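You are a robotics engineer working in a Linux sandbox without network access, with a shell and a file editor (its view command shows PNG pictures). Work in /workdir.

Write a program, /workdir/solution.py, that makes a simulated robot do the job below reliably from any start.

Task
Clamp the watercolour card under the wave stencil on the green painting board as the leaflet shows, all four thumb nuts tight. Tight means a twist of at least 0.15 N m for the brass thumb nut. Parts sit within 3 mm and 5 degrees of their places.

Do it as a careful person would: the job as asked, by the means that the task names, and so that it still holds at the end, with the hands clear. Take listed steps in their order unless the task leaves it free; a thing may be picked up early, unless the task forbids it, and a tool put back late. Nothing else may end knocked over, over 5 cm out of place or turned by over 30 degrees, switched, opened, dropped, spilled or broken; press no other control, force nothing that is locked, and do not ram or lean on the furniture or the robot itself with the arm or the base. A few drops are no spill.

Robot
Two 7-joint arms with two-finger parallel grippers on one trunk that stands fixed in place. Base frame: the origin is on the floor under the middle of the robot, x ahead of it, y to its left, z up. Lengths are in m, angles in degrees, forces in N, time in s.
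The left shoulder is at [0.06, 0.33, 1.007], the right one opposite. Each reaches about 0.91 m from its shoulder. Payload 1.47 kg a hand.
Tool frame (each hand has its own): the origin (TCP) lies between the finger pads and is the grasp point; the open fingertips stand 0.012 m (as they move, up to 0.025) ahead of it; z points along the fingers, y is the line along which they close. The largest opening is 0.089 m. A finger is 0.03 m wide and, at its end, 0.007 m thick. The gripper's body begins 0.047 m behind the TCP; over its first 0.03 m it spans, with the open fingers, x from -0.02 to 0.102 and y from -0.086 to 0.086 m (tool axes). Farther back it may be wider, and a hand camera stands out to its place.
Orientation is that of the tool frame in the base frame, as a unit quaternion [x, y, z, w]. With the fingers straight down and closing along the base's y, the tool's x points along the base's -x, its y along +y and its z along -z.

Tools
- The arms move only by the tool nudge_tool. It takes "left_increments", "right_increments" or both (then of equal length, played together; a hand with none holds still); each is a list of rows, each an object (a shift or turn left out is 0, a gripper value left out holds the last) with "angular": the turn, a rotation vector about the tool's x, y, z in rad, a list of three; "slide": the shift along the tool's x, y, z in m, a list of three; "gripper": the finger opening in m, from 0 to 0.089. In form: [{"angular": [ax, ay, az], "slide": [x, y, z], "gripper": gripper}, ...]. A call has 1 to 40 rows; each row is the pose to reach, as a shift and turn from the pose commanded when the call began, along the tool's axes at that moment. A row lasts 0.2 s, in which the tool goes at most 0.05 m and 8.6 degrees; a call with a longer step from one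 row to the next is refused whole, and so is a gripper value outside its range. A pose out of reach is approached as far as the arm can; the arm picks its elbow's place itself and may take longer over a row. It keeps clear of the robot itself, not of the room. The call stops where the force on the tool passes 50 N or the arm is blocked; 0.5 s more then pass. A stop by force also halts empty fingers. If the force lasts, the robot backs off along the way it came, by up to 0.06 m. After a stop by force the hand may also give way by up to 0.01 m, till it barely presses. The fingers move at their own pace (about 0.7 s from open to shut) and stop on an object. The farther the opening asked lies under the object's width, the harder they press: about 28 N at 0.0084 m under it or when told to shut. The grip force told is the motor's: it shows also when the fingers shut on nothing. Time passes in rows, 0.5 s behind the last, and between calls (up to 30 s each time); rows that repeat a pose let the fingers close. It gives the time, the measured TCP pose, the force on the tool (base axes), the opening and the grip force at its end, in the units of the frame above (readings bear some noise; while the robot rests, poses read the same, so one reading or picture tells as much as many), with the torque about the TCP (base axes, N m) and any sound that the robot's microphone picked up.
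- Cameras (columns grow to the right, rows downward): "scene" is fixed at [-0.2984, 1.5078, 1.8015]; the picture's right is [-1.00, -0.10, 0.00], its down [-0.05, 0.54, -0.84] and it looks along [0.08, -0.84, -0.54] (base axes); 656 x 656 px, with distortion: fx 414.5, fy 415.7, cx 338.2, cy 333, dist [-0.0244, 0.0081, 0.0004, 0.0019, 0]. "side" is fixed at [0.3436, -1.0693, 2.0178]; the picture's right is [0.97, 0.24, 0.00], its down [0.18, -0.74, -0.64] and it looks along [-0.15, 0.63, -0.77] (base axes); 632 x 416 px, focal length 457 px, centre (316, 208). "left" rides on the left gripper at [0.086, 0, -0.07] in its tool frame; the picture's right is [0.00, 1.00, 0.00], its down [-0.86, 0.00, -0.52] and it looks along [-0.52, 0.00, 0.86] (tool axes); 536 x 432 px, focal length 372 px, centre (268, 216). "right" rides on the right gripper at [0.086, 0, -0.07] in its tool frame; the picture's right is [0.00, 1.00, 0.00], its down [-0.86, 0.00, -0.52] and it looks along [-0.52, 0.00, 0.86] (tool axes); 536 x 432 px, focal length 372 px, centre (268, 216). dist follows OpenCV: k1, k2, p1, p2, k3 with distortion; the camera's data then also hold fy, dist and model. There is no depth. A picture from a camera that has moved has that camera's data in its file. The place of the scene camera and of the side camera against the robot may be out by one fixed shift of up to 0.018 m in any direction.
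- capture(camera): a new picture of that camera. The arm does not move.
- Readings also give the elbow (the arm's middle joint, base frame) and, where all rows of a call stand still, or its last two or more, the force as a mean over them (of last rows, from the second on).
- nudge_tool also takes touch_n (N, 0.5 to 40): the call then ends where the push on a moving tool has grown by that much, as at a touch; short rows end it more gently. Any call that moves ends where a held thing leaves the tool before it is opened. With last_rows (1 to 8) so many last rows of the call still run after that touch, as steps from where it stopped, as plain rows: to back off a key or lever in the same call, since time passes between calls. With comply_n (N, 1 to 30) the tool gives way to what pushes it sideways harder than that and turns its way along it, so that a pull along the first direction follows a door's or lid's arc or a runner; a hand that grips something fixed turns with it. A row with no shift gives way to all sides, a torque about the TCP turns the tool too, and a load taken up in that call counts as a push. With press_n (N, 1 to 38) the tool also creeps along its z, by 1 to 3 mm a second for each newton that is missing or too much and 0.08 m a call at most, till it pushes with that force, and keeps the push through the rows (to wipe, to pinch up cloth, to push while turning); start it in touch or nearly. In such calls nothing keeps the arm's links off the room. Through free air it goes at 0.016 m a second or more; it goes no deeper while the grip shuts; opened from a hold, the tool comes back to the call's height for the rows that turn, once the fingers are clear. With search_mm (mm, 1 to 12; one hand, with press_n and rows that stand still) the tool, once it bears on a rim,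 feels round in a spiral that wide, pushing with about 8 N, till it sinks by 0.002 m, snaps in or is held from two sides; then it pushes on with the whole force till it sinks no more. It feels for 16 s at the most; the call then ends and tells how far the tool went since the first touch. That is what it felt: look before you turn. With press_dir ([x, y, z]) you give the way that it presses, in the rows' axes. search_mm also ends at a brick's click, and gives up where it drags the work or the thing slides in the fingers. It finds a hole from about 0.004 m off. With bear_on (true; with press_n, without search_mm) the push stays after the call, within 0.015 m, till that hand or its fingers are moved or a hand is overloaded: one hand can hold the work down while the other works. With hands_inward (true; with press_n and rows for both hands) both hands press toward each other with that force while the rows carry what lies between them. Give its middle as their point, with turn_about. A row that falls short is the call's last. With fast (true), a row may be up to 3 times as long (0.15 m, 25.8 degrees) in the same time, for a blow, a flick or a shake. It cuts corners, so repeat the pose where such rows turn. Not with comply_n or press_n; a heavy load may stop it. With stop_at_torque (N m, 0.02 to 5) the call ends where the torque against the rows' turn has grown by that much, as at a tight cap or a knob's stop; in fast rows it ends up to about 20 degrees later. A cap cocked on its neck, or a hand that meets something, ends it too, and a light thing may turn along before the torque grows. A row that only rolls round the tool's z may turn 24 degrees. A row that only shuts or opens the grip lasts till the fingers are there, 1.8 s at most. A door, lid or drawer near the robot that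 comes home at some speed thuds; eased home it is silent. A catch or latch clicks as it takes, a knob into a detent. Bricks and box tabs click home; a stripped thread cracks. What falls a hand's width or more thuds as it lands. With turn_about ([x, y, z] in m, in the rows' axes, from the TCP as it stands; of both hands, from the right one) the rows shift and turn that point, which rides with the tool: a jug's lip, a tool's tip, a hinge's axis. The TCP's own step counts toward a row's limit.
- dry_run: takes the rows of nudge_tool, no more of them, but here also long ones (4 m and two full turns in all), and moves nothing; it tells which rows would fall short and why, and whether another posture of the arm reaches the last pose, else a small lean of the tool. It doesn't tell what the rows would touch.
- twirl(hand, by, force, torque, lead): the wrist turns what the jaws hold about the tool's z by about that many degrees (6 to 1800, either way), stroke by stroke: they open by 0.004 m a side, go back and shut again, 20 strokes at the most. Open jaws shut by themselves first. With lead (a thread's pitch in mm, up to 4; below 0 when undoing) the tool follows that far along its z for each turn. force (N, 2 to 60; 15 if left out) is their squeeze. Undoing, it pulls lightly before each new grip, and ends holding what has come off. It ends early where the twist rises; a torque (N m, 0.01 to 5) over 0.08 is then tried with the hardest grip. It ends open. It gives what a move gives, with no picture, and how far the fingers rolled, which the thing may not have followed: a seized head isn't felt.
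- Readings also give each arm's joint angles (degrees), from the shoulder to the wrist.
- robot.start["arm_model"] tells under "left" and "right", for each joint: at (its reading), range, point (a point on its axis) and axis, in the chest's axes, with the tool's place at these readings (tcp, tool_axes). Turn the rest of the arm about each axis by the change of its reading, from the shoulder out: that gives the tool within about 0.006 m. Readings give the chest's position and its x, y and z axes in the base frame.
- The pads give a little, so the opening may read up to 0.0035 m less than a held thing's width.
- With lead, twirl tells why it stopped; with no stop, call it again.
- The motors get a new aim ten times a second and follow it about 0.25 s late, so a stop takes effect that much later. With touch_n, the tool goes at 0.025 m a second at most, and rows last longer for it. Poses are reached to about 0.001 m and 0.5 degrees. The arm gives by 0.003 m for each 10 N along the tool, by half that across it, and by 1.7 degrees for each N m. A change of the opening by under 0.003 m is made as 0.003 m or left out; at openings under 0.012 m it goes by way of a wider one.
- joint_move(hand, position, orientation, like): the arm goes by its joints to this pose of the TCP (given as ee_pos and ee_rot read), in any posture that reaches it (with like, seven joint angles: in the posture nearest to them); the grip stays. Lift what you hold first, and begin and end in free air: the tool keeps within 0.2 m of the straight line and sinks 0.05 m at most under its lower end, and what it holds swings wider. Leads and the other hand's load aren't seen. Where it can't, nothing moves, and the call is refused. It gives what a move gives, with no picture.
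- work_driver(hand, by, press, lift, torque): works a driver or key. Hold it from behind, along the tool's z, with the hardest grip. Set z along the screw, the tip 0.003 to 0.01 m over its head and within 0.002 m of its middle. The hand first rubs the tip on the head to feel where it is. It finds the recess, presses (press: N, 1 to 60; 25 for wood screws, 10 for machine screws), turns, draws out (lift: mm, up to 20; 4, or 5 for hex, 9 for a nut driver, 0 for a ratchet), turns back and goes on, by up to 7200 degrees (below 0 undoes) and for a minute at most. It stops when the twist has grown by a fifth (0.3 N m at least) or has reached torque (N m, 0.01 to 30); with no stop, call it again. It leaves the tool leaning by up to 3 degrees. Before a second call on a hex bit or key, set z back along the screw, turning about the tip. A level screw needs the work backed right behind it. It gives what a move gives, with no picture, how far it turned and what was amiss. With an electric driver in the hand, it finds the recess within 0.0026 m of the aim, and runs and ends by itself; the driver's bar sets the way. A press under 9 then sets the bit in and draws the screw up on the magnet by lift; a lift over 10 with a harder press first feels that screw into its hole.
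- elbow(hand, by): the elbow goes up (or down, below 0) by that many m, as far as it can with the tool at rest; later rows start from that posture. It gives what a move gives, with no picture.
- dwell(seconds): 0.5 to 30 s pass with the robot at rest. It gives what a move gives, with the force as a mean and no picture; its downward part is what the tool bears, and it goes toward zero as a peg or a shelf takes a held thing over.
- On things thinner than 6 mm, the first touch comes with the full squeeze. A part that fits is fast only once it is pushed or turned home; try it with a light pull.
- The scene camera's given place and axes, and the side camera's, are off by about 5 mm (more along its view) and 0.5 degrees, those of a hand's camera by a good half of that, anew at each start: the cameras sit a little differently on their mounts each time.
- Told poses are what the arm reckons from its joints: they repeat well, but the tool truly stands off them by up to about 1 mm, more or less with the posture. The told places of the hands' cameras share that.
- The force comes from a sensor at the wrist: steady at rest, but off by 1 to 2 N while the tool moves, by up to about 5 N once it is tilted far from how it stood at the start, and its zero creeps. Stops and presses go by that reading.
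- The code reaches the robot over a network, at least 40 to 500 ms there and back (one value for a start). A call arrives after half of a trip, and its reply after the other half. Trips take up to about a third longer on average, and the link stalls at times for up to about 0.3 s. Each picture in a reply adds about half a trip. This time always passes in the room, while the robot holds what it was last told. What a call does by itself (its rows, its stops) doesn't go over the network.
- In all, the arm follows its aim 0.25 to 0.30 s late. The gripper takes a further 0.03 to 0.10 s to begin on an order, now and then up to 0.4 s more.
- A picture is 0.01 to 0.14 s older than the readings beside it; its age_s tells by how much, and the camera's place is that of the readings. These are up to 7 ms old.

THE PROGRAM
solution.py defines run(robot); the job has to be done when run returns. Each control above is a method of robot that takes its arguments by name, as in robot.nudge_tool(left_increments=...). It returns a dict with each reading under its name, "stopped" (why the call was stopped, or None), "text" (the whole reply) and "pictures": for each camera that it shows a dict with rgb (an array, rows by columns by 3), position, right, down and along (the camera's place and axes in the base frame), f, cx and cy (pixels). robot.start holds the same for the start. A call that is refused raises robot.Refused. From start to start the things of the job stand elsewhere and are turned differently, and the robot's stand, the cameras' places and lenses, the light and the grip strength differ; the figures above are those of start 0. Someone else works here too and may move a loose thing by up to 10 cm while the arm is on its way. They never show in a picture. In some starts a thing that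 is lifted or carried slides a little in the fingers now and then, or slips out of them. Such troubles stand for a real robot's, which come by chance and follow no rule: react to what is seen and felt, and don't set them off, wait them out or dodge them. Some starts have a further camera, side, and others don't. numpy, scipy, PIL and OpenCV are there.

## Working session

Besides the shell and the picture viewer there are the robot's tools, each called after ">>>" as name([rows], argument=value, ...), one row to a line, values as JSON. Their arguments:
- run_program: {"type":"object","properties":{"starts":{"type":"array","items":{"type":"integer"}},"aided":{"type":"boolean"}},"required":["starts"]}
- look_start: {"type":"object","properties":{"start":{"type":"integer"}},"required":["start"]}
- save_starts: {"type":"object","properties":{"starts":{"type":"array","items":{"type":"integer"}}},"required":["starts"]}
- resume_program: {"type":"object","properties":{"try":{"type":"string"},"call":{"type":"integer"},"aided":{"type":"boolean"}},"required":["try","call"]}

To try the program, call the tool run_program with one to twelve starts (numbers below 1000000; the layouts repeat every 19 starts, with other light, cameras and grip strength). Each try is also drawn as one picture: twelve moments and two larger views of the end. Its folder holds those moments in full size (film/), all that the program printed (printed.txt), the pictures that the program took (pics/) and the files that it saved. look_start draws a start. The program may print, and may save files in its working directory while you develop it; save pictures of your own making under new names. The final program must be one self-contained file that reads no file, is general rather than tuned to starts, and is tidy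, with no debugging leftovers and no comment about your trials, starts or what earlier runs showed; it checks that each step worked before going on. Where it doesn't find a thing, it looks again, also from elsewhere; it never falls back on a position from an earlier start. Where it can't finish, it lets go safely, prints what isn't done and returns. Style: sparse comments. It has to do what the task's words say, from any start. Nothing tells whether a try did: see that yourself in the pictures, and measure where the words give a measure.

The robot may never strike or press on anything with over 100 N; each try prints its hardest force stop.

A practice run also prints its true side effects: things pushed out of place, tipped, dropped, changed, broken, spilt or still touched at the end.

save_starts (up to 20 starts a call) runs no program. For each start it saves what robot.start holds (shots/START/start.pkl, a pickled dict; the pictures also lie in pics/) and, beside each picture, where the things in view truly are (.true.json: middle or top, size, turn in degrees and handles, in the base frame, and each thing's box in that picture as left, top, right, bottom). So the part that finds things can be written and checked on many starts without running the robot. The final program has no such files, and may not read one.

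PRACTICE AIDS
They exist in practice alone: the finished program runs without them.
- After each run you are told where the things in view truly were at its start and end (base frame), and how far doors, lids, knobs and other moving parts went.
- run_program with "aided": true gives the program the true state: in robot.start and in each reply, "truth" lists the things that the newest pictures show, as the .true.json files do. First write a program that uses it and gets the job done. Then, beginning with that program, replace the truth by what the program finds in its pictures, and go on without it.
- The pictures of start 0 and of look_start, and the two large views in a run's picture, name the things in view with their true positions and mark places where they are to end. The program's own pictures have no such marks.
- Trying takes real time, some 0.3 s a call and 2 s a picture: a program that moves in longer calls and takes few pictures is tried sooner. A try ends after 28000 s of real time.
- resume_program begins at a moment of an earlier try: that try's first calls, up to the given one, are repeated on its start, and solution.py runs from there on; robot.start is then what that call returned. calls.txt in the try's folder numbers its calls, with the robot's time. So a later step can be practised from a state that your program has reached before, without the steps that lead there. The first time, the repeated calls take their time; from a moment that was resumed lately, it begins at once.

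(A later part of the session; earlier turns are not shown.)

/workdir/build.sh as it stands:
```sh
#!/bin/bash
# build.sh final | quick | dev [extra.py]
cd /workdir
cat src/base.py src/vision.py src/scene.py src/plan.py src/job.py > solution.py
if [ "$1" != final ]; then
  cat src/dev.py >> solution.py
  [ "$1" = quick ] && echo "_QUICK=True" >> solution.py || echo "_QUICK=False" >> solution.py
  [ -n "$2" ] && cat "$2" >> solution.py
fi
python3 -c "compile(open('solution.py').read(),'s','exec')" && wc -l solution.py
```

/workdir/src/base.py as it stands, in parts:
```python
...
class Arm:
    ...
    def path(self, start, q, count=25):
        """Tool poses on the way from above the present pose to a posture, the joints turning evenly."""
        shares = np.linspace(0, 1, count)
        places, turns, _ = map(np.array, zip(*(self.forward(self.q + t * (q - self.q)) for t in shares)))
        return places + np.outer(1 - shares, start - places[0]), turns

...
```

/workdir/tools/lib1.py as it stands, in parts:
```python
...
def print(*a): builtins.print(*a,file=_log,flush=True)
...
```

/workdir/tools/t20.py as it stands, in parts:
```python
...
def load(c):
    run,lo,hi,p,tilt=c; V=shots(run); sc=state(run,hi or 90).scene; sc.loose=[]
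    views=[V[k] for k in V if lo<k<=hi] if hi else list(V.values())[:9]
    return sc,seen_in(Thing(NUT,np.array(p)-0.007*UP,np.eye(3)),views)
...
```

View /workdir/runs/046_start149/film.png

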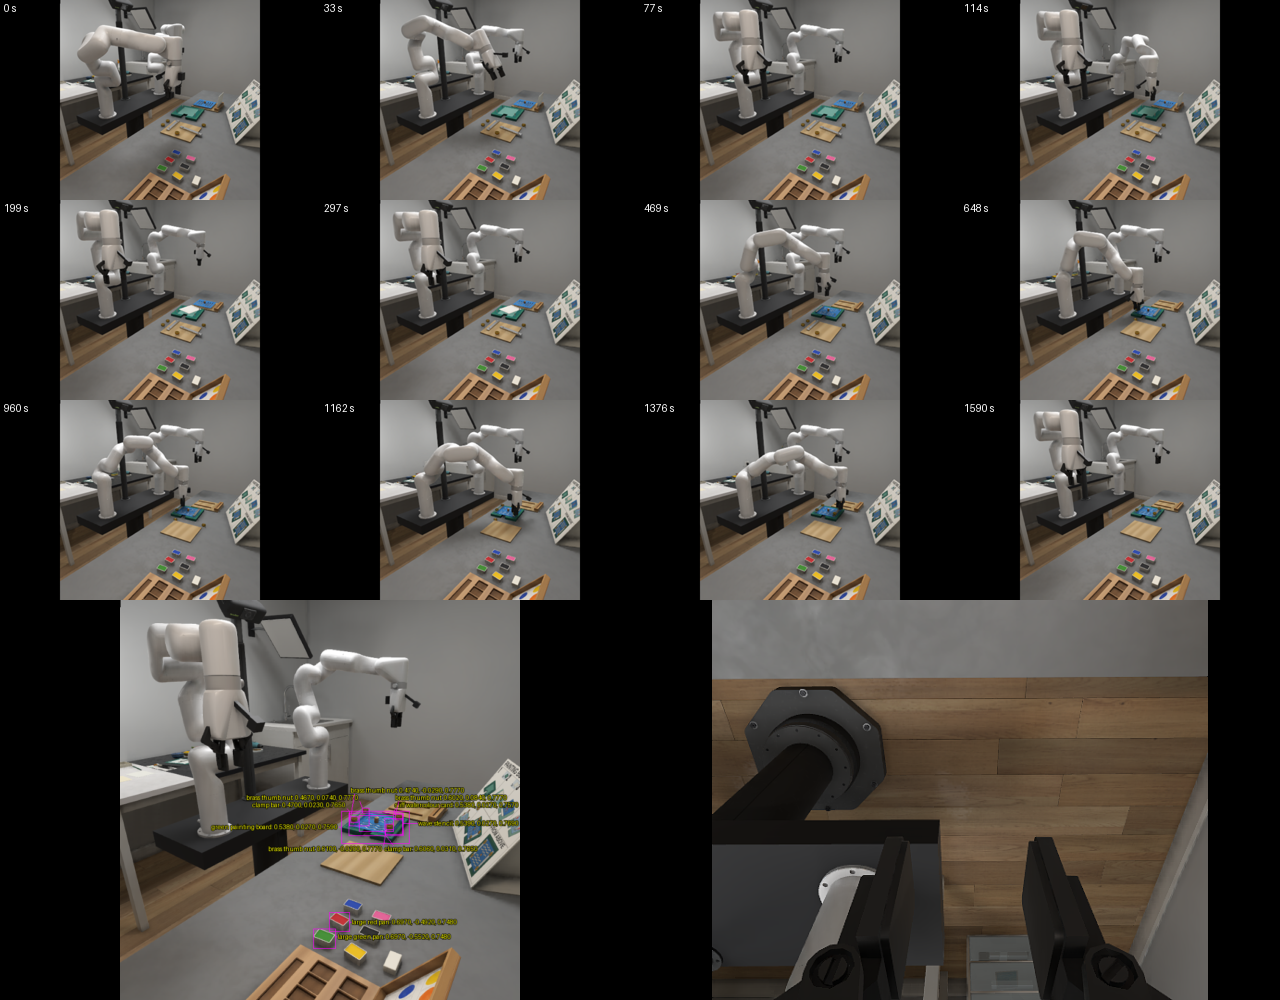

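```bash
cd /workdir && cat > tools/surveys.py <<'E'
import sys,glob,json,os,re
for d in sorted(glob.glob(f'/workdir/runs/{sys.argv[1]}_start*')):
    T={int(l.split()[0]):float(l.split()[1]) for l in open(d+'/calls.txt')}
    caps=[int(l.split()[0]) for l in open(d+'/calls.txt') if 'capture' in l]
    fs=[f for f in sorted(glob.glob(d+'/pics/*.json')) if not os.path.basename(f).startswith('000')]
    s=''
    for f,c in zip(fs,caps):
        j=json.load(open(f)); hi=j['position'][2]>1.05 and j['along'][2]<-0.98
        s+=('S' if hi else 'r' if 'right' in f else 'l')
    print(d[-8:],s,[(os.path.basename(fs[m.start()])[:3],T[caps[m.start()]]) for m in re.finditer('S{5,}',s)][1:])
E
python3 tools/surveys.py 046
```

```text
start144 SSSSSSSSSrrrlllllllllllrrrrrrllllllllrrrrrrllllrrllllllll []
start145 SSSSSSSSSrrrlllllllllllrrrrrrrrrrrrrrrrrrrllllrrrrrrll []
start146 SSSSSSSSSrrrlllllrrllllrrrrrrrrrrrrrrrrrrrrrrrrrrll []
start147 SSSSSSSSSrrrlllllllllSSSSSSSSSllllrrrrrrrllllrrrrrrrrllllrrrrrrrrll [('149', 253.8)]
start148 SSSSSSSSSrrrlllllllllllllrrrrrrrrrrrrrrrrrrrllllrrrrrrrrll []
start149 SSSSSSSSSrrrlllllSSSSSSSSSllrrllllllrrrrrrrrrSSSSSSSSSrrrrrrrrrrrrrrrrrrrrrrrrlrl [('127', 204.8), ('314', 548.7)]
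start150 SSSSSSSSSrrrlllllllllllllllrrrrrlrrllllllllrSSSSSSSSSrrrrrrllllrrllllllll [('334', 724.3)]
start151 SSSSSSSSSrrrlllllrrllllrrrrrSSSSSSSSSrrrrrrrrrrrrrrllllrrrrrrrrrll [('208', 402.7)]
start152 SSSSSSSSSrrrlllllllllllrrrrrrrrrrrrrrrrrrllllrrrrrrrrrrll []
start153 SSSSSSSSSrrrlllllrrllllrrrrrrrrrrrrrrrrrrrrrrrrrrrrrr []
start154 SSSSSSSSSrrrlllllrrrrllllrrrrrrrrrrrrrrrrrrrrrrrSSSSSSSSSrrrrrrrlr [('362', 1053.3)]
start155 SSSSSSSSSrrrlllllllllllllllSSSSSSSSSrrllllrrrrrrllllrrllllllllrrrrrrllll [('196', 335.6)]
```

```bash
cd /workdir && cat > tools/mont.py <<'E'
import sys,glob,os
from PIL import Image,ImageDraw
# mont.py out run:call:before:after ...
rows=[]
for a in sys.argv[2:]:
    d,c,b,n=a.split(':'); fs=[f for f in sorted(glob.glob(f'/workdir/runs/{d}/pics/*.png')) if not os.path.basename(f).startswith('000')]
    i=[k for k,f in enumerate(fs) if os.path.basename(f).startswith(c)][0]
    rows.append((d,fs[i-int(b):i]+fs[i+9:i+9+int(n)]))
W,H=300,242
im=Image.new('RGB',(W*max(len(r[1]) for r in rows),H*len(rows)))
for y,(d,fs) in enumerate(rows):
    for x,f in enumerate(fs):
        t=Image.open(f).resize((W,H)); ImageDraw.Draw(t).text((3,3),d[-3:]+' '+os.path.basename(f),fill='red'); im.paste(t,(x*W,y*H))
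im.save(sys.argv[1])
E
python3 tools/mont.py view/m046.png 046_start147:149:3:2 046_start149:127:3:2 046_start149:314:3:2 046_start150:334:3:2 046_start151:208:3:2 046_start154:362:3:2 046_start155:196:3:2
```

```text
(no output)
```

View /workdir/view/m046.png

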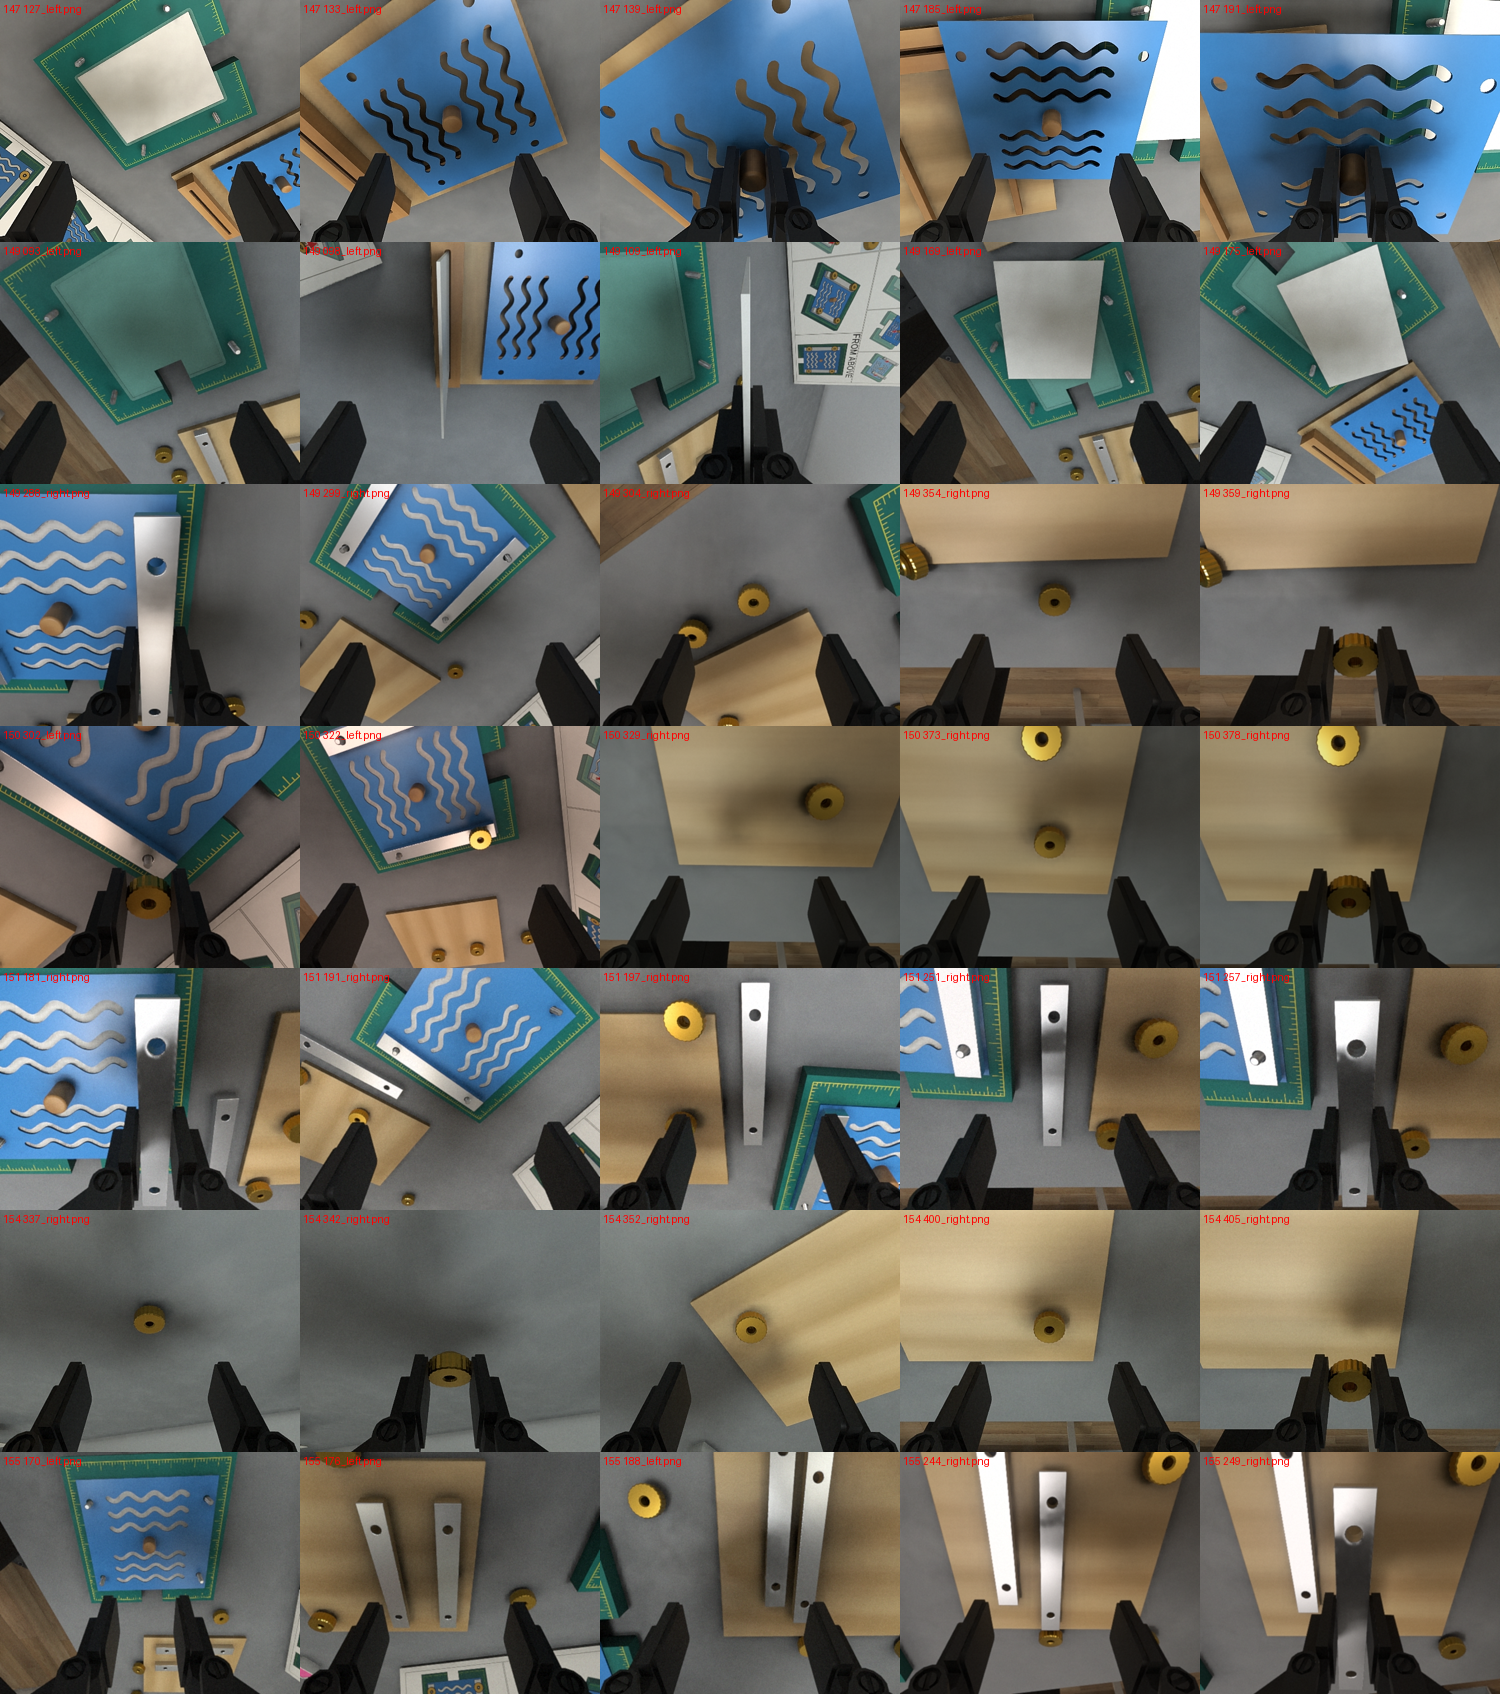

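```bash
cd /workdir && cp solution.py /tmp/final_046.py && rm -rf /tmp/src_046 && cp -r src /tmp/src_046 && ./build.sh dev
```

```text
1926 solution.py
```

>>> run_program(starts=[5016,156,157,158,159,160,161,162,700101,700102,700103,700104])

```text
start 5016: the program ran to its end; ended at 1500 s after 451 calls; force stops 0; side effects: none; picture: runs/047_start5016/film.png
truly, at the start (base frame, m): green painting board middle [0.647, 0.035, 0.759], turned -91.0 degrees; stiff watercolour card middle [0.689, 0.255, 0.806], turned 173.0 degrees; wave stencil middle [0.568, 0.27, 0.767], turned -97.0 degrees; clamp bar middle [0.535, -0.102, 0.745], turned -79.0 degrees; clamp bar middle [0.591, -0.182, 0.753], turned -96.0 degrees; brass thumb nut middle [0.595, -0.322, 0.755], turned -127.0 degrees; brass thumb nut middle [0.502, -0.26, 0.751], turned 144.0 degrees; brass thumb nut middle [0.65, -0.331, 0.755], turned 99.0 degrees; brass thumb nut middle [0.709, -0.264, 0.751], turned -112.0 degrees; stencil rest middle [0.596, 0.267, 0.754], turned -97.0 degrees; clamp board middle [0.608, -0.25, 0.744], turned -101.0 degrees; large blue pan middle [0.697, -0.432, 0.748], turned -88.0 degrees; large red pan middle [0.697, -0.492, 0.748], turned -94.0 degrees; large pink pan middle [0.77, -0.432, 0.748], turned -84.0 degrees; painting board leaflet middle [0.923, 0.082, 0.873], turned -97.0 degrees; large green pan middle [0.697, -0.552, 0.748], turned -84.0 degrees
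truly, at the end (base frame, m): green painting board middle [0.649, 0.033, 0.759], turned -91.0 degrees; stiff watercolour card middle [0.649, 0.034, 0.757], turned -91.0 degrees; wave stencil middle [0.649, 0.034, 0.769], turned -91.0 degrees; clamp bar middle [0.648, -0.035, 0.765], turned -91.0 degrees; clamp bar middle [0.65, 0.102, 0.765], turned 89.0 degrees; brass thumb nut middle [0.7, -0.035, 0.777], turned -98.0 degrees; brass thumb nut middle [0.598, 0.102, 0.777], turned 128.0 degrees; brass thumb nut middle [0.596, -0.034, 0.777], turned -90.0 degrees; brass thumb nut middle [0.702, 0.101, 0.777], turned 6.0 degrees; large red pan middle [0.697, -0.492, 0.748], turned -94.0 degrees; large green pan middle [0.697, -0.552, 0.748], turned -84.0 degrees

start 156: the program ran to its end; ended at 1408 s after 430 calls; force stops 0; side effects: none; picture: runs/047_start156/film.png
truly, at the start (base frame, m): green painting board middle [0.572, 0.101, 0.759], turned 94.0 degrees; stiff watercolour card middle [0.694, 0.325, 0.806], turned -180.0 degrees; wave stencil middle [0.572, 0.325, 0.767], turned -90.0 degrees; clamp bar middle [0.554, -0.12, 0.753], turned -86.0 degrees; clamp bar middle [0.557, -0.172, 0.753], turned -86.0 degrees; brass thumb nut middle [0.612, -0.046, 0.747], turned -86.0 degrees; brass thumb nut middle [0.627, -0.27, 0.755], turned 9.0 degrees; brass thumb nut middle [0.563, -0.05, 0.747], turned -47.0 degrees; brass thumb nut middle [0.721, -0.264, 0.747], turned 45.0 degrees; clamp board middle [0.558, -0.186, 0.744], turned -86.0 degrees; large blue pan middle [0.697, -0.382, 0.748], turned -88.0 degrees; large red pan middle [0.697, -0.442, 0.748], turned -94.0 degrees; large pink pan middle [0.77, -0.382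, 0.748], turned -84.0 degrees; large green pan middle [0.697, -0.502, 0.748], turned -84.0 degrees
truly, at the end (base frame, m): green painting board middle [0.572, 0.101, 0.759], turned 94.0 degrees; stiff watercolour card middle [0.572, 0.101, 0.757], turned -87.0 degrees; wave stencil middle [0.572, 0.1, 0.769], turned -87.0 degrees; clamp bar middle [0.569, 0.169, 0.765], turned -87.0 degrees; clamp bar middle [0.576, 0.033, 0.765], turned -86.0 degrees; brass thumb nut middle [0.524, 0.03, 0.777], turned -61.0 degrees; brass thumb nut middle [0.516, 0.166, 0.777], turned 156.0 degrees; brass thumb nut middle [0.628, 0.036, 0.777], turned 113.0 degrees; brass thumb nut middle [0.62, 0.172, 0.777], turned -169.0 degrees; stencil rest middle [0.596, 0.325, 0.754], turned -90.0 degrees; large green pan middle [0.697, -0.502, 0.748], turned -84.0 degrees; large red pan middle [0.697, -0.442, 0.748], turned -94.0 degrees

start 157: the program ran to its end; ended at 1403 s after 397 calls; force stops 0; side effects: none; picture: runs/047_start157/film.png
truly, at the start (base frame, m): green painting board middle [0.703, -0.054, 0.759], turned -98.0 degrees; stiff watercolour card middle [0.763, 0.168, 0.806], turned 177.0 degrees; wave stencil middle [0.641, 0.173, 0.767], turned -93.0 degrees; clamp bar middle [0.607, -0.209, 0.75], turned 71.0 degrees; clamp bar middle [0.536, -0.339, 0.745], turned -174.0 degrees; brass thumb nut middle [0.588, -0.43, 0.747], turned -87.0 degrees; brass thumb nut middle [0.635, -0.292, 0.755], turned -11.0 degrees; brass thumb nut middle [0.654, -0.431, 0.747], turned 50.0 degrees; brass thumb nut middle [0.741, -0.247, 0.755], turned 44.0 degrees; clamp board middle [0.65, -0.315, 0.744], turned -90.0 degrees
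truly, at the end (base frame, m): green painting board middle [0.631, -0.043, 0.759], turned -97.0 degrees; stiff watercolour card middle [0.631, -0.043, 0.757], turned -97.0 degrees; wave stencil middle [0.63, -0.042, 0.769], turned -97.0 degrees; clamp bar middle [0.623, -0.11, 0.765], turned 83.0 degrees; clamp bar middle [0.64, 0.025, 0.765], turned -97.0 degrees; brass thumb nut middle [0.57, -0.104, 0.777], turned -32.0 degrees; brass thumb nut middle [0.674, -0.117, 0.777], turned -31.0 degrees; brass thumb nut middle [0.691, 0.018, 0.777], turned 164.0 degrees; brass thumb nut middle [0.588, 0.031, 0.777], turned -165.0 degrees

start 158: the program ran to its end; ended at 1750 s after 604 calls; force stops 0; side effects: none; picture: runs/047_start158/film.png
truly, at the start (base frame, m): green painting board middle [0.591, 0.041, 0.759], turned -91.0 degrees; stiff watercolour card middle [0.674, 0.262, 0.806], turned 173.0 degrees; wave stencil middle [0.553, 0.277, 0.767], turned -97.0 degrees; clamp bar middle [0.497, -0.117, 0.749], turned -77.0 degrees; clamp bar middle [0.6, -0.201, 0.753], turned -90.0 degrees; brass thumb nut middle [0.485, -0.23, 0.747], turned -138.0 degrees; brass thumb nut middle [0.639, -0.102, 0.747], turned -124.0 degrees; brass thumb nut middle [0.644, -0.253, 0.755], turned -22.0 degrees; brass thumb nut middle [0.763, -0.169, 0.747], turned -62.0 degrees; clamp board middle [0.6, -0.215, 0.744], turned -90.0 degrees; stencil rest middle [0.581, 0.273, 0.754], turned -97.0 degrees
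truly, at the end (base frame, m): green painting board middle [0.591, 0.039, 0.759], turned -91.0 degrees; stiff watercolour card middle [0.592, 0.039, 0.757], turned -91.0 degrees; wave stencil middle [0.592, 0.038, 0.769], turned -91.0 degrees; clamp bar middle [0.592, 0.107, 0.765], turned -91.0 degrees; clamp bar middle [0.591, -0.03, 0.765], turned -91.0 degrees; brass thumb nut middle [0.643, -0.03, 0.777], turned -120.0 degrees; brass thumb nut middle [0.644, 0.106, 0.777], turned 141.0 degrees; brass thumb nut middle [0.54, 0.107, 0.777], turned 100.0 degrees
truly, parts that move: paint box lid turns from 0 (shut) to 125 (open) degrees: 125 at the start, 125 to 125 on the way, 125 at the end

start 159: the program ran to its end; ended at 1554 s after 487 calls; force stops 0; side effects: none; picture: runs/047_start159/film.png
truly, at the start (base frame, m): green painting board middle [0.684, -0.024, 0.759], turned 152.0 degrees; stiff watercolour card middle [0.794, 0.225, 0.806], turned 180.0 degrees; wave stencil middle [0.672, 0.225, 0.767], turned -90.0 degrees; clamp bar middle [0.757, -0.327, 0.753], turned 2.0 degrees; clamp bar middle [0.582, -0.367, 0.745], turned -180.0 degrees; brass thumb nut middle [0.657, -0.379, 0.751], turned -63.0 degrees; brass thumb nut middle [0.708, -0.293, 0.755], turned 163.0 degrees; brass thumb nut middle [0.586, -0.255, 0.747], turned -125.0 degrees; brass thumb nut middle [0.807, -0.208, 0.749], turned -24.0 degrees; clamp board middle [0.705, -0.281, 0.744], turned -88.0 degrees; large blue pan middle [0.797, -0.482, 0.748], turned -88.0 degrees; stencil rest middle [0.7, 0.225, 0.754], turned -90.0 degrees; large red pan middle [0.797, -0.542, 0.748], turned -94.0 degrees; large pink pan middle [0.87,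 -0.482, 0.748], turned -84.0 degrees; large green pan middle [0.797, -0.602, 0.748], turned -84.0 degrees; large black pan middle [0.87, -0.542, 0.748], turned -87.0 degrees
truly, at the end (base frame, m): green painting board middle [0.613, -0.05, 0.759], turned 152.0 degrees; stiff watercolour card middle [0.613, -0.05, 0.757], turned -28.0 degrees; wave stencil middle [0.613, -0.051, 0.769], turned 152.0 degrees; clamp bar middle [0.554, -0.018, 0.765], turned -28.0 degrees; clamp bar middle [0.673, -0.083, 0.765], turned 152.0 degrees; brass thumb nut middle [0.578, 0.027, 0.777], turned -105.0 degrees; brass thumb nut middle [0.698, -0.037, 0.777], turned 173.0 degrees; brass thumb nut middle [0.649, -0.128, 0.777], turned 23.0 degrees; brass thumb nut middle [0.529, -0.064, 0.777], turned 118.0 degrees

start 160: the program ran to its end; ended at 1397 s after 445 calls; force stops 0; side effects: none; picture: runs/047_start160/film.png
truly, at the start (base frame, m): green painting board middle [0.512, 0.056, 0.759], turned 177.0 degrees; stiff watercolour card middle [0.694, 0.275, 0.806], turned -180.0 degrees; wave stencil middle [0.572, 0.275, 0.767], turned -90.0 degrees; clamp bar middle [0.6, -0.149, 0.753], turned -90.0 degrees; clamp bar middle [0.666, -0.248, 0.753], turned 180.0 degrees; brass thumb nut middle [0.483, -0.16, 0.747], turned -97.0 degrees; brass thumb nut middle [0.602, -0.314, 0.749], turned -15.0 degrees; brass thumb nut middle [0.505, -0.333, 0.747], turned 179.0 degrees; brass thumb nut middle [0.781, -0.236, 0.747], turned 2.0 degrees; stencil rest middle [0.6, 0.275, 0.754], turned -90.0 degrees; clamp board middle [0.6, -0.215, 0.744], turned -90.0 degrees
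truly, at the end (base frame, m): green painting board middle [0.512, 0.058, 0.759], turned 177.0 degrees; stiff watercolour card middle [0.512, 0.057, 0.757], turned -4.0 degrees; wave stencil middle [0.513, 0.058, 0.769], turned -3.0 degrees; clamp bar middle [0.444, 0.061, 0.765], turned -3.0 degrees; clamp bar middle [0.581, 0.053, 0.765], turned 177.0 degrees; brass thumb nut middle [0.441, 0.01, 0.777], turned -109.0 degrees; brass thumb nut middle [0.577, 0.002, 0.777], turned 5.0 degrees; brass thumb nut middle [0.583, 0.105, 0.777], turned 99.0 degrees; large red pan middle [0.697, -0.492, 0.748], turned -94.0 degrees; large green pan middle [0.697, -0.552, 0.748], turned -84.0 degrees

start 161: the program ran to its end; ended at 1306 s after 374 calls; force stops 0; side effects: none; picture: runs/047_start161/film.png
truly, at the start (base frame, m): green painting board middle [0.549, 0.023, 0.759], turned -115.0 degrees; stiff watercolour card middle [0.677, 0.27, 0.806], turned 177.0 degrees; wave stencil middle [0.555, 0.277, 0.767], turned -93.0 degrees; clamp bar middle [0.6, -0.149, 0.753], turned -90.0 degrees; clamp bar middle [0.6, -0.201, 0.753], turned -90.0 degrees; brass thumb nut middle [0.542, -0.334, 0.747], turned -119.0 degrees; brass thumb nut middle [0.632, -0.331, 0.747], turned 72.0 degrees; brass thumb nut middle [0.499, -0.269, 0.751], turned 63.0 degrees; brass thumb nut middle [0.762, -0.149, 0.747], turned 4.0 degrees; clamp board middle [0.6, -0.215, 0.744], turned -90.0 degrees; stencil rest middle [0.583, 0.275, 0.754], turned -93.0 degrees
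truly, at the end (base frame, m): green painting board middle [0.55, 0.021, 0.759], turned -115.0 degrees; stiff watercolour card middle [0.55, 0.022, 0.757], turned 65.0 degrees; wave stencil middle [0.549, 0.022, 0.769], turned -115.0 degrees; clamp bar middle [0.578, 0.084, 0.765], turned -115.0 degrees; clamp bar middle [0.521, -0.04, 0.765], turned -114.0 degrees; brass thumb nut middle [0.569, -0.062, 0.777], turned -59.0 degrees; brass thumb nut middle [0.474, -0.019, 0.777], turned 132.0 degrees; brass thumb nut middle [0.531, 0.105, 0.777], turned 64.0 degrees; brass thumb nut middle [0.625, 0.061, 0.777], turned -5.0 degrees; large red pan middle [0.697, -0.492, 0.748], turned -94.0 degrees; large green pan middle [0.697, -0.552, 0.748], turned -84.0 degrees

start 162: the program ran to its end; ended at 1383 s after 417 calls; force stops 0; side effects: none; picture: runs/047_start162/film.png
truly, at the start (base frame, m): green painting board middle [0.611, 0.028, 0.759], turned 123.0 degrees; stiff watercolour card middle [0.686, 0.274, 0.806], turned 180.0 degrees; wave stencil middle [0.564, 0.275, 0.767], turned -90.0 degrees; clamp bar middle [0.587, -0.146, 0.753], turned -90.0 degrees; clamp bar middle [0.514, -0.195, 0.753], turned -88.0 degrees; brass thumb nut middle [0.499, -0.293, 0.755], turned 156.0 degrees; brass thumb nut middle [0.637, -0.197, 0.755], turned 63.0 degrees; brass thumb nut middle [0.666, -0.34, 0.747], turned 106.0 degrees; brass thumb nut middle [0.846, -0.253, 0.747], turned 17.0 degrees; stencil rest middle [0.592, 0.274, 0.754], turned -90.0 degrees; clamp board middle [0.587, -0.212, 0.744], turned -90.0 degrees
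truly, at the end (base frame, m): green painting board middle [0.603, 0.018, 0.759], turned 123.0 degrees; stiff watercolour card middle [0.604, 0.018, 0.757], turned -58.0 degrees; wave stencil middle [0.604, 0.018, 0.769], turned -58.0 degrees; clamp bar middle [0.567, 0.075, 0.765], turned 122.0 degrees; clamp bar middle [0.641, -0.039, 0.765], turned -58.0 degrees; brass thumb nut middle [0.684, -0.011, 0.777], turned 168.0 degrees; brass thumb nut middle [0.596, -0.067, 0.777], turned 78.0 degrees; brass thumb nut middle [0.611, 0.103, 0.777], turned 22.0 degrees; brass thumb nut middle [0.523, 0.048, 0.777], turned 180.0 degrees; large red pan middle [0.697, -0.492, 0.748], turned -94.0 degrees; large green pan middle [0.697, -0.552, 0.748], turned -84.0 degrees

start 700101: the program ran to its end; ended at 1362 s after 349 calls; force stops 0; side effects: none; picture: runs/047_start700101/film.png
truly, at the start (base frame, m): green painting board middle [0.512, 0.056, 0.759], turned 177.0 degrees; stiff watercolour card middle [0.694, 0.275, 0.806], turned -180.0 degrees; wave stencil middle [0.572, 0.275, 0.767], turned -90.0 degrees; clamp bar middle [0.6, -0.149, 0.753], turned -90.0 degrees; clamp bar middle [0.666, -0.248, 0.753], turned 180.0 degrees; brass thumb nut middle [0.483, -0.16, 0.747], turned -97.0 degrees; brass thumb nut middle [0.602, -0.314, 0.749], turned -15.0 degrees; brass thumb nut middle [0.505, -0.333, 0.747], turned 179.0 degrees; brass thumb nut middle [0.781, -0.236, 0.747], turned 2.0 degrees; clamp board middle [0.6, -0.215, 0.744], turned -90.0 degrees; stencil rest middle [0.6, 0.275, 0.754], turned -90.0 degrees
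truly, at the end (base frame, m): green painting board middle [0.511, 0.055, 0.759], turned 177.0 degrees; stiff watercolour card middle [0.511, 0.055, 0.757], turned -3.0 degrees; wave stencil middle [0.512, 0.055, 0.769], turned -3.0 degrees; clamp bar middle [0.443, 0.058, 0.765], turned -3.0 degrees; clamp bar middle [0.579, 0.052, 0.765], turned 177.0 degrees; brass thumb nut middle [0.446, 0.11, 0.777], turned -119.0 degrees; brass thumb nut middle [0.577, 0.0, 0.777], turned 52.0 degrees; brass thumb nut middle [0.441, 0.006, 0.777], turned -117.0 degrees; brass thumb nut middle [0.581, 0.104, 0.777], turned 106.0 degrees; large red pan middle [0.697, -0.492, 0.748], turned -94.0 degrees; large green pan middle [0.697, -0.552, 0.748], turned -84.0 degrees

start 700102: the program ran to its end; ended at 1415 s after 440 calls; force stops 0; side effects: none; picture: runs/047_start700102/film.png
truly, at the start (base frame, m): green painting board middle [0.549, 0.023, 0.759], turned -115.0 degrees; stiff watercolour card middle [0.677, 0.27, 0.806], turned 177.0 degrees; wave stencil middle [0.555, 0.277, 0.767], turned -93.0 degrees; clamp bar middle [0.6, -0.149, 0.753], turned -90.0 degrees; clamp bar middle [0.6, -0.201, 0.753], turned -90.0 degrees; brass thumb nut middle [0.542, -0.334, 0.747], turned -119.0 degrees; brass thumb nut middle [0.632, -0.331, 0.747], turned 72.0 degrees; brass thumb nut middle [0.499, -0.269, 0.751], turned 63.0 degrees; brass thumb nut middle [0.762, -0.149, 0.747], turned 4.0 degrees; stencil rest middle [0.583, 0.275, 0.754], turned -93.0 degrees; clamp board middle [0.6, -0.215, 0.744], turned -90.0 degrees
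truly, at the end (base frame, m): green painting board middle [0.549, 0.02, 0.759], turned -115.0 degrees; stiff watercolour card middle [0.55, 0.02, 0.757], turned 65.0 degrees; wave stencil middle [0.55, 0.019, 0.769], turned -115.0 degrees; clamp bar middle [0.579, 0.081, 0.765], turned -115.0 degrees; clamp bar middle [0.52, -0.041, 0.765], turned -115.0 degrees; brass thumb nut middle [0.568, -0.064, 0.777], turned -60.0 degrees; brass thumb nut middle [0.473, -0.02, 0.777], turned 124.0 degrees; brass thumb nut middle [0.531, 0.104, 0.777], turned 46.0 degrees; brass thumb nut middle [0.625, 0.06, 0.777], turned 18.0 degrees; large red pan middle [0.697, -0.492, 0.748], turned -94.0 degrees; large green pan middle [0.697, -0.552, 0.748], turned -84.0 degrees

start 700103: the program ran to its end; ended at 1409 s after 384 calls; force stops 0; side effects: none; picture: runs/047_start700103/film.png
truly, at the start (base frame, m): green painting board middle [0.611, 0.028, 0.759], turned 123.0 degrees; stiff watercolour card middle [0.686, 0.274, 0.806], turned 180.0 degrees; wave stencil middle [0.564, 0.275, 0.767], turned -90.0 degrees; clamp bar middle [0.587, -0.146, 0.753], turned -90.0 degrees; clamp bar middle [0.514, -0.195, 0.753], turned -88.0 degrees; brass thumb nut middle [0.499, -0.293, 0.755], turned 156.0 degrees; brass thumb nut middle [0.637, -0.197, 0.755], turned 63.0 degrees; brass thumb nut middle [0.666, -0.34, 0.747], turned 106.0 degrees; brass thumb nut middle [0.846, -0.253, 0.747], turned 17.0 degrees; clamp board middle [0.587, -0.212, 0.744], turned -90.0 degrees; large blue pan middle [0.697, -0.432, 0.748], turned -88.0 degrees; large red pan middle [0.697, -0.492, 0.748], turned -94.0 degrees; large pink pan middle [0.77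, -0.432, 0.748], turned -84.0 degrees; stencil rest middle [0.592, 0.274, 0.754], turned -90.0 degrees
truly, at the end (base frame, m): green painting board middle [0.599, 0.034, 0.759], turned 122.0 degrees; stiff watercolour card middle [0.6, 0.033, 0.757], turned -58.0 degrees; wave stencil middle [0.598, 0.034, 0.769], turned -58.0 degrees; clamp bar middle [0.563, 0.09, 0.765], turned 123.0 degrees; clamp bar middle [0.636, -0.024, 0.765], turned -58.0 degrees; brass thumb nut middle [0.68, 0.004, 0.777], turned 177.0 degrees; brass thumb nut middle [0.592, -0.052, 0.777], turned 78.0 degrees; brass thumb nut middle [0.607, 0.119, 0.777], turned 141.0 degrees; brass thumb nut middle [0.519, 0.063, 0.777], turned 32.0 degrees; large red pan middle [0.697, -0.492, 0.748], turned -94.0 degrees; large green pan middle [0.697, -0.552, 0.748], turned -84.0 degrees

start 700104: the program ran to its end; ended at 1355 s after 390 calls; force stops 0; side effects: none; picture: runs/047_start700104/film.png
truly, at the start (base frame, m): green painting board middle [0.647, 0.122, 0.759], turned 90.0 degrees; stiff watercolour card middle [0.687, 0.366, 0.806], turned -172.0 degrees; wave stencil middle [0.566, 0.349, 0.767], turned -82.0 degrees; clamp bar middle [0.481, -0.119, 0.745], turned 174.0 degrees; clamp bar middle [0.631, -0.09, 0.753], turned -63.0 degrees; brass thumb nut middle [0.563, -0.229, 0.747], turned -25.0 degrees; brass thumb nut middle [0.658, -0.234, 0.747], turned 99.0 degrees; brass thumb nut middle [0.566, -0.171, 0.755], turned 118.0 degrees; brass thumb nut middle [0.746, -0.059, 0.747], turned -21.0 degrees; stencil rest middle [0.594, 0.353, 0.754], turned -82.0 degrees; large brown pan middle [0.697, -0.788, 0.748], turned -94.0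 degrees; large teal pan middle [0.697, -0.848, 0.748], turned -88.0 degrees; wooden paint box middle [0.76, -0.62, 0.751], turned -90.0 degrees
truly, at the end (base frame, m): green painting board middle [0.649, 0.121, 0.759], turned 90.0 degrees; stiff watercolour card middle [0.65, 0.121, 0.757], turned -90.0 degrees; wave stencil middle [0.65, 0.121, 0.769], turned -90.0 degrees; clamp bar middle [0.649, 0.054, 0.765], turned 90.0 degrees; clamp bar middle [0.65, 0.189, 0.765], turned -90.0 degrees; brass thumb nut middle [0.597, 0.053, 0.777], turned 55.0 degrees; brass thumb nut middle [0.701, 0.189, 0.777], turned -133.0 degrees; brass thumb nut middle [0.701, 0.053, 0.777], turned 140.0 degrees; brass thumb nut middle [0.597, 0.189, 0.777], turned 105.0 degrees; stencil rest middle [0.594, 0.353, 0.754], turned -82.0 degrees; large green pan middle [0.697, -0.452, 0.748], turned -84.0 degrees
```

```bash
cd /workdir && tools/sm 047 2>&1 | cut -c1-330; for s in 158 160; do echo == $s; grep "check_seated <NUT\|twirl" runs/047_start$s/log.txt | tail -22 | sed 's/{.hand[^}]*}//' | cut -c1-170 | grep "check_seated\|asked" | tail -9; done; python3 - <<'E'
import glob,os
from PIL import Image
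im=Image.new('RGB',(1608,864))
for y,s in enumerate((158,160)):
    fs=sorted(glob.glob(f'/workdir/runs/047_start{s}/pics/*.png'))
    for x,f in enumerate((fs[-5],fs[-3],fs[-1])): im.paste(Image.open(f),(536*x,432*y))
im.resize((1206,648)).save('/workdir/view/e.png')
E
```

```text
== 047_start156 end 1407.8 cpu 97.281783713 
270:note_hold 282:!refit_part 282:!pick_up 282:!fit_part 282:survey 865:set_down 
== 047_start157 end 1403.4 cpu 72.336227355 
261:search 270:plan_drag 366:drag 838:set_down 
== 047_start158 end 1749.5 cpu 173.056983035 
197:drag 335:drag 419:SLIP 419:!pick_up 419:!fit_part 419:survey 518:set_down 557:set_down 973:SLIP 973:!pick_up 973:!fit_part 973:survey 1074:set_down 1153:set_down 1406:set_down 
== 047_start159 end 1554.1 cpu 169.02239090100 
16:swing 157:draw_rest 166:survey 364:plan_drag 918:SLIP 918:!pick_up 918:!fit_part 918:survey 1216:set_down 
== 047_start160 end 1396.9 cpu 109.863552583 
514:!pick_up 514:!fit_part 514:survey 597:note_hold 604:!refit_part 604:!pick_up 604:!fit_part 604:survey 1068:set_down 
== 047_start161 end 1305.7 cpu 70.705648101 
757:set_down 979:set_down 
== 047_start162 end 1382.7 cpu 84.563047105000 
263:plan_drag 972:note_hold 990:!refit_part 990:!pick_up 990:!fit_part 990:survey 
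== 047_start5016 end 1500.1 cpu 140.10261606499 
7:swing 584:note_hold 593:!refit_part 593:!pick_up 593:!fit_part 593:survey 904:set_down 1180:set_down 
== 047_start700101 end 1361.9 cpu 67.531397243 
1012:set_down 
== 047_start700102 end 1415.5 cpu 104.402394311 
282:note_hold 294:!refit_part 294:!pick_up 294:!fit_part 294:survey 856:set_down 1076:set_down 
== 047_start700103 end 1408.6 cpu 80.590430368 
296:plan_drag 1042:set_down 
== 047_start700104 end 1354.6 cpu 66.906102504 
780:set_down 1027:set_down 
== 158
957#362  = check_seated <NUT [538.2 -28.5 769.8] y89.1 t0.0 s0.63>
   twirl  {'fingers rolled': 30.0, 'strokes': 2, 'stopped': 'the twist at the wrist rose to the torque asked for', 'sound': None} [0.6439, 0.1078, 0.8022] [0.12, 0.03, -0
1369#496  = check_seated <NUT [643.1 107.2 770.2] y89.4 t0.0 s0.66>
   twirl  {'fingers rolled': 40.0, 'strokes': 2, 'stopped': 'the twist at the wrist rose to the torque asked for', 'sound': None} [0.541, 0.1078, 0.8021] [0.07, 0.02, 0.0
1632#559  = check_seated <NUT [541.1 107.9 769.8] y89.0 t0.0 s0.60>
   twirl  {'fingers rolled': 1.0, 'strokes': 2, 'stopped': 'the twist at the wrist rose to the torque asked for', 'sound': None} [0.6415, -0.0297, 0.8018] [0.04, -0.04, 0
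   twirl  {'fingers rolled': 21.0, 'strokes': 2, 'stopped': 'the twist at the wrist rose to the torque asked for', 'sound': None} [0.5375, -0.0284, 0.8018] [0.06, -0.02, 
   twirl  {'fingers rolled': 21.0, 'strokes': 2, 'stopped': 'the twist at the wrist rose to the torque asked for', 'sound': None} [0.6447, 0.1061, 0.8023] [0.14, 0.07, -0
   twirl  {'fingers rolled': 1.0, 'strokes': 2, 'stopped': 'the twist at the wrist rose to the torque asked for', 'sound': None} [0.5404, 0.1078, 0.8026] [0.07, 0.01, 0.0
== 160
860#318  = check_seated <NUT [446.9 113.6 769.9] y-3.5 t0.0 s0.61>
   twirl  {'fingers rolled': 981.0, 'strokes': 8, 'stopped': 'the twist at the wrist rose to the torque asked for', 'sound': None} [0.5757, 0.0013, 0.8022] [0.0, 0.03, 0.
1049#349  = check_seated <NUT [576.1   1.4 769.9] y-3.6 t0.0 s0.56>
   twirl  {'fingers rolled': 928.0, 'strokes': 8, 'stopped': 'the twist at the wrist rose to the torque asked for', 'sound': None} [0.5829, 0.1051, 0.803] [-0.01, 0.04, 0
1275#399  = check_seated <NUT [583.3 104.2 769.9] y-3.5 t0.0 s0.63>
   twirl  {'fingers rolled': 1.0, 'strokes': 2, 'stopped': 'the twist at the wrist rose to the torque asked for', 'sound': None} [0.4417, 0.0082, 0.8017] [-0.05, 0.01, 0.
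   twirl  {'fingers rolled': 2.0, 'strokes': 2, 'stopped': 'the twist at the wrist rose to the torque asked for', 'sound': None} [0.4472, 0.113, 0.8027] [-0.02, 0.01, 0.0
   twirl  {'fingers rolled': 2.0, 'strokes': 2, 'stopped': 'the twist at the wrist rose to the torque asked for', 'sound': None} [0.5772, 0.0022, 0.8021] [0.01, 0.01, 0.0
   twirl  {'fingers rolled': 0.0, 'strokes': 2, 'stopped': 'the twist at the wrist rose to the torque asked for', 'sound': None} [0.5835, 0.1044, 0.8018] [-0.02, 0.0, 0.0
```

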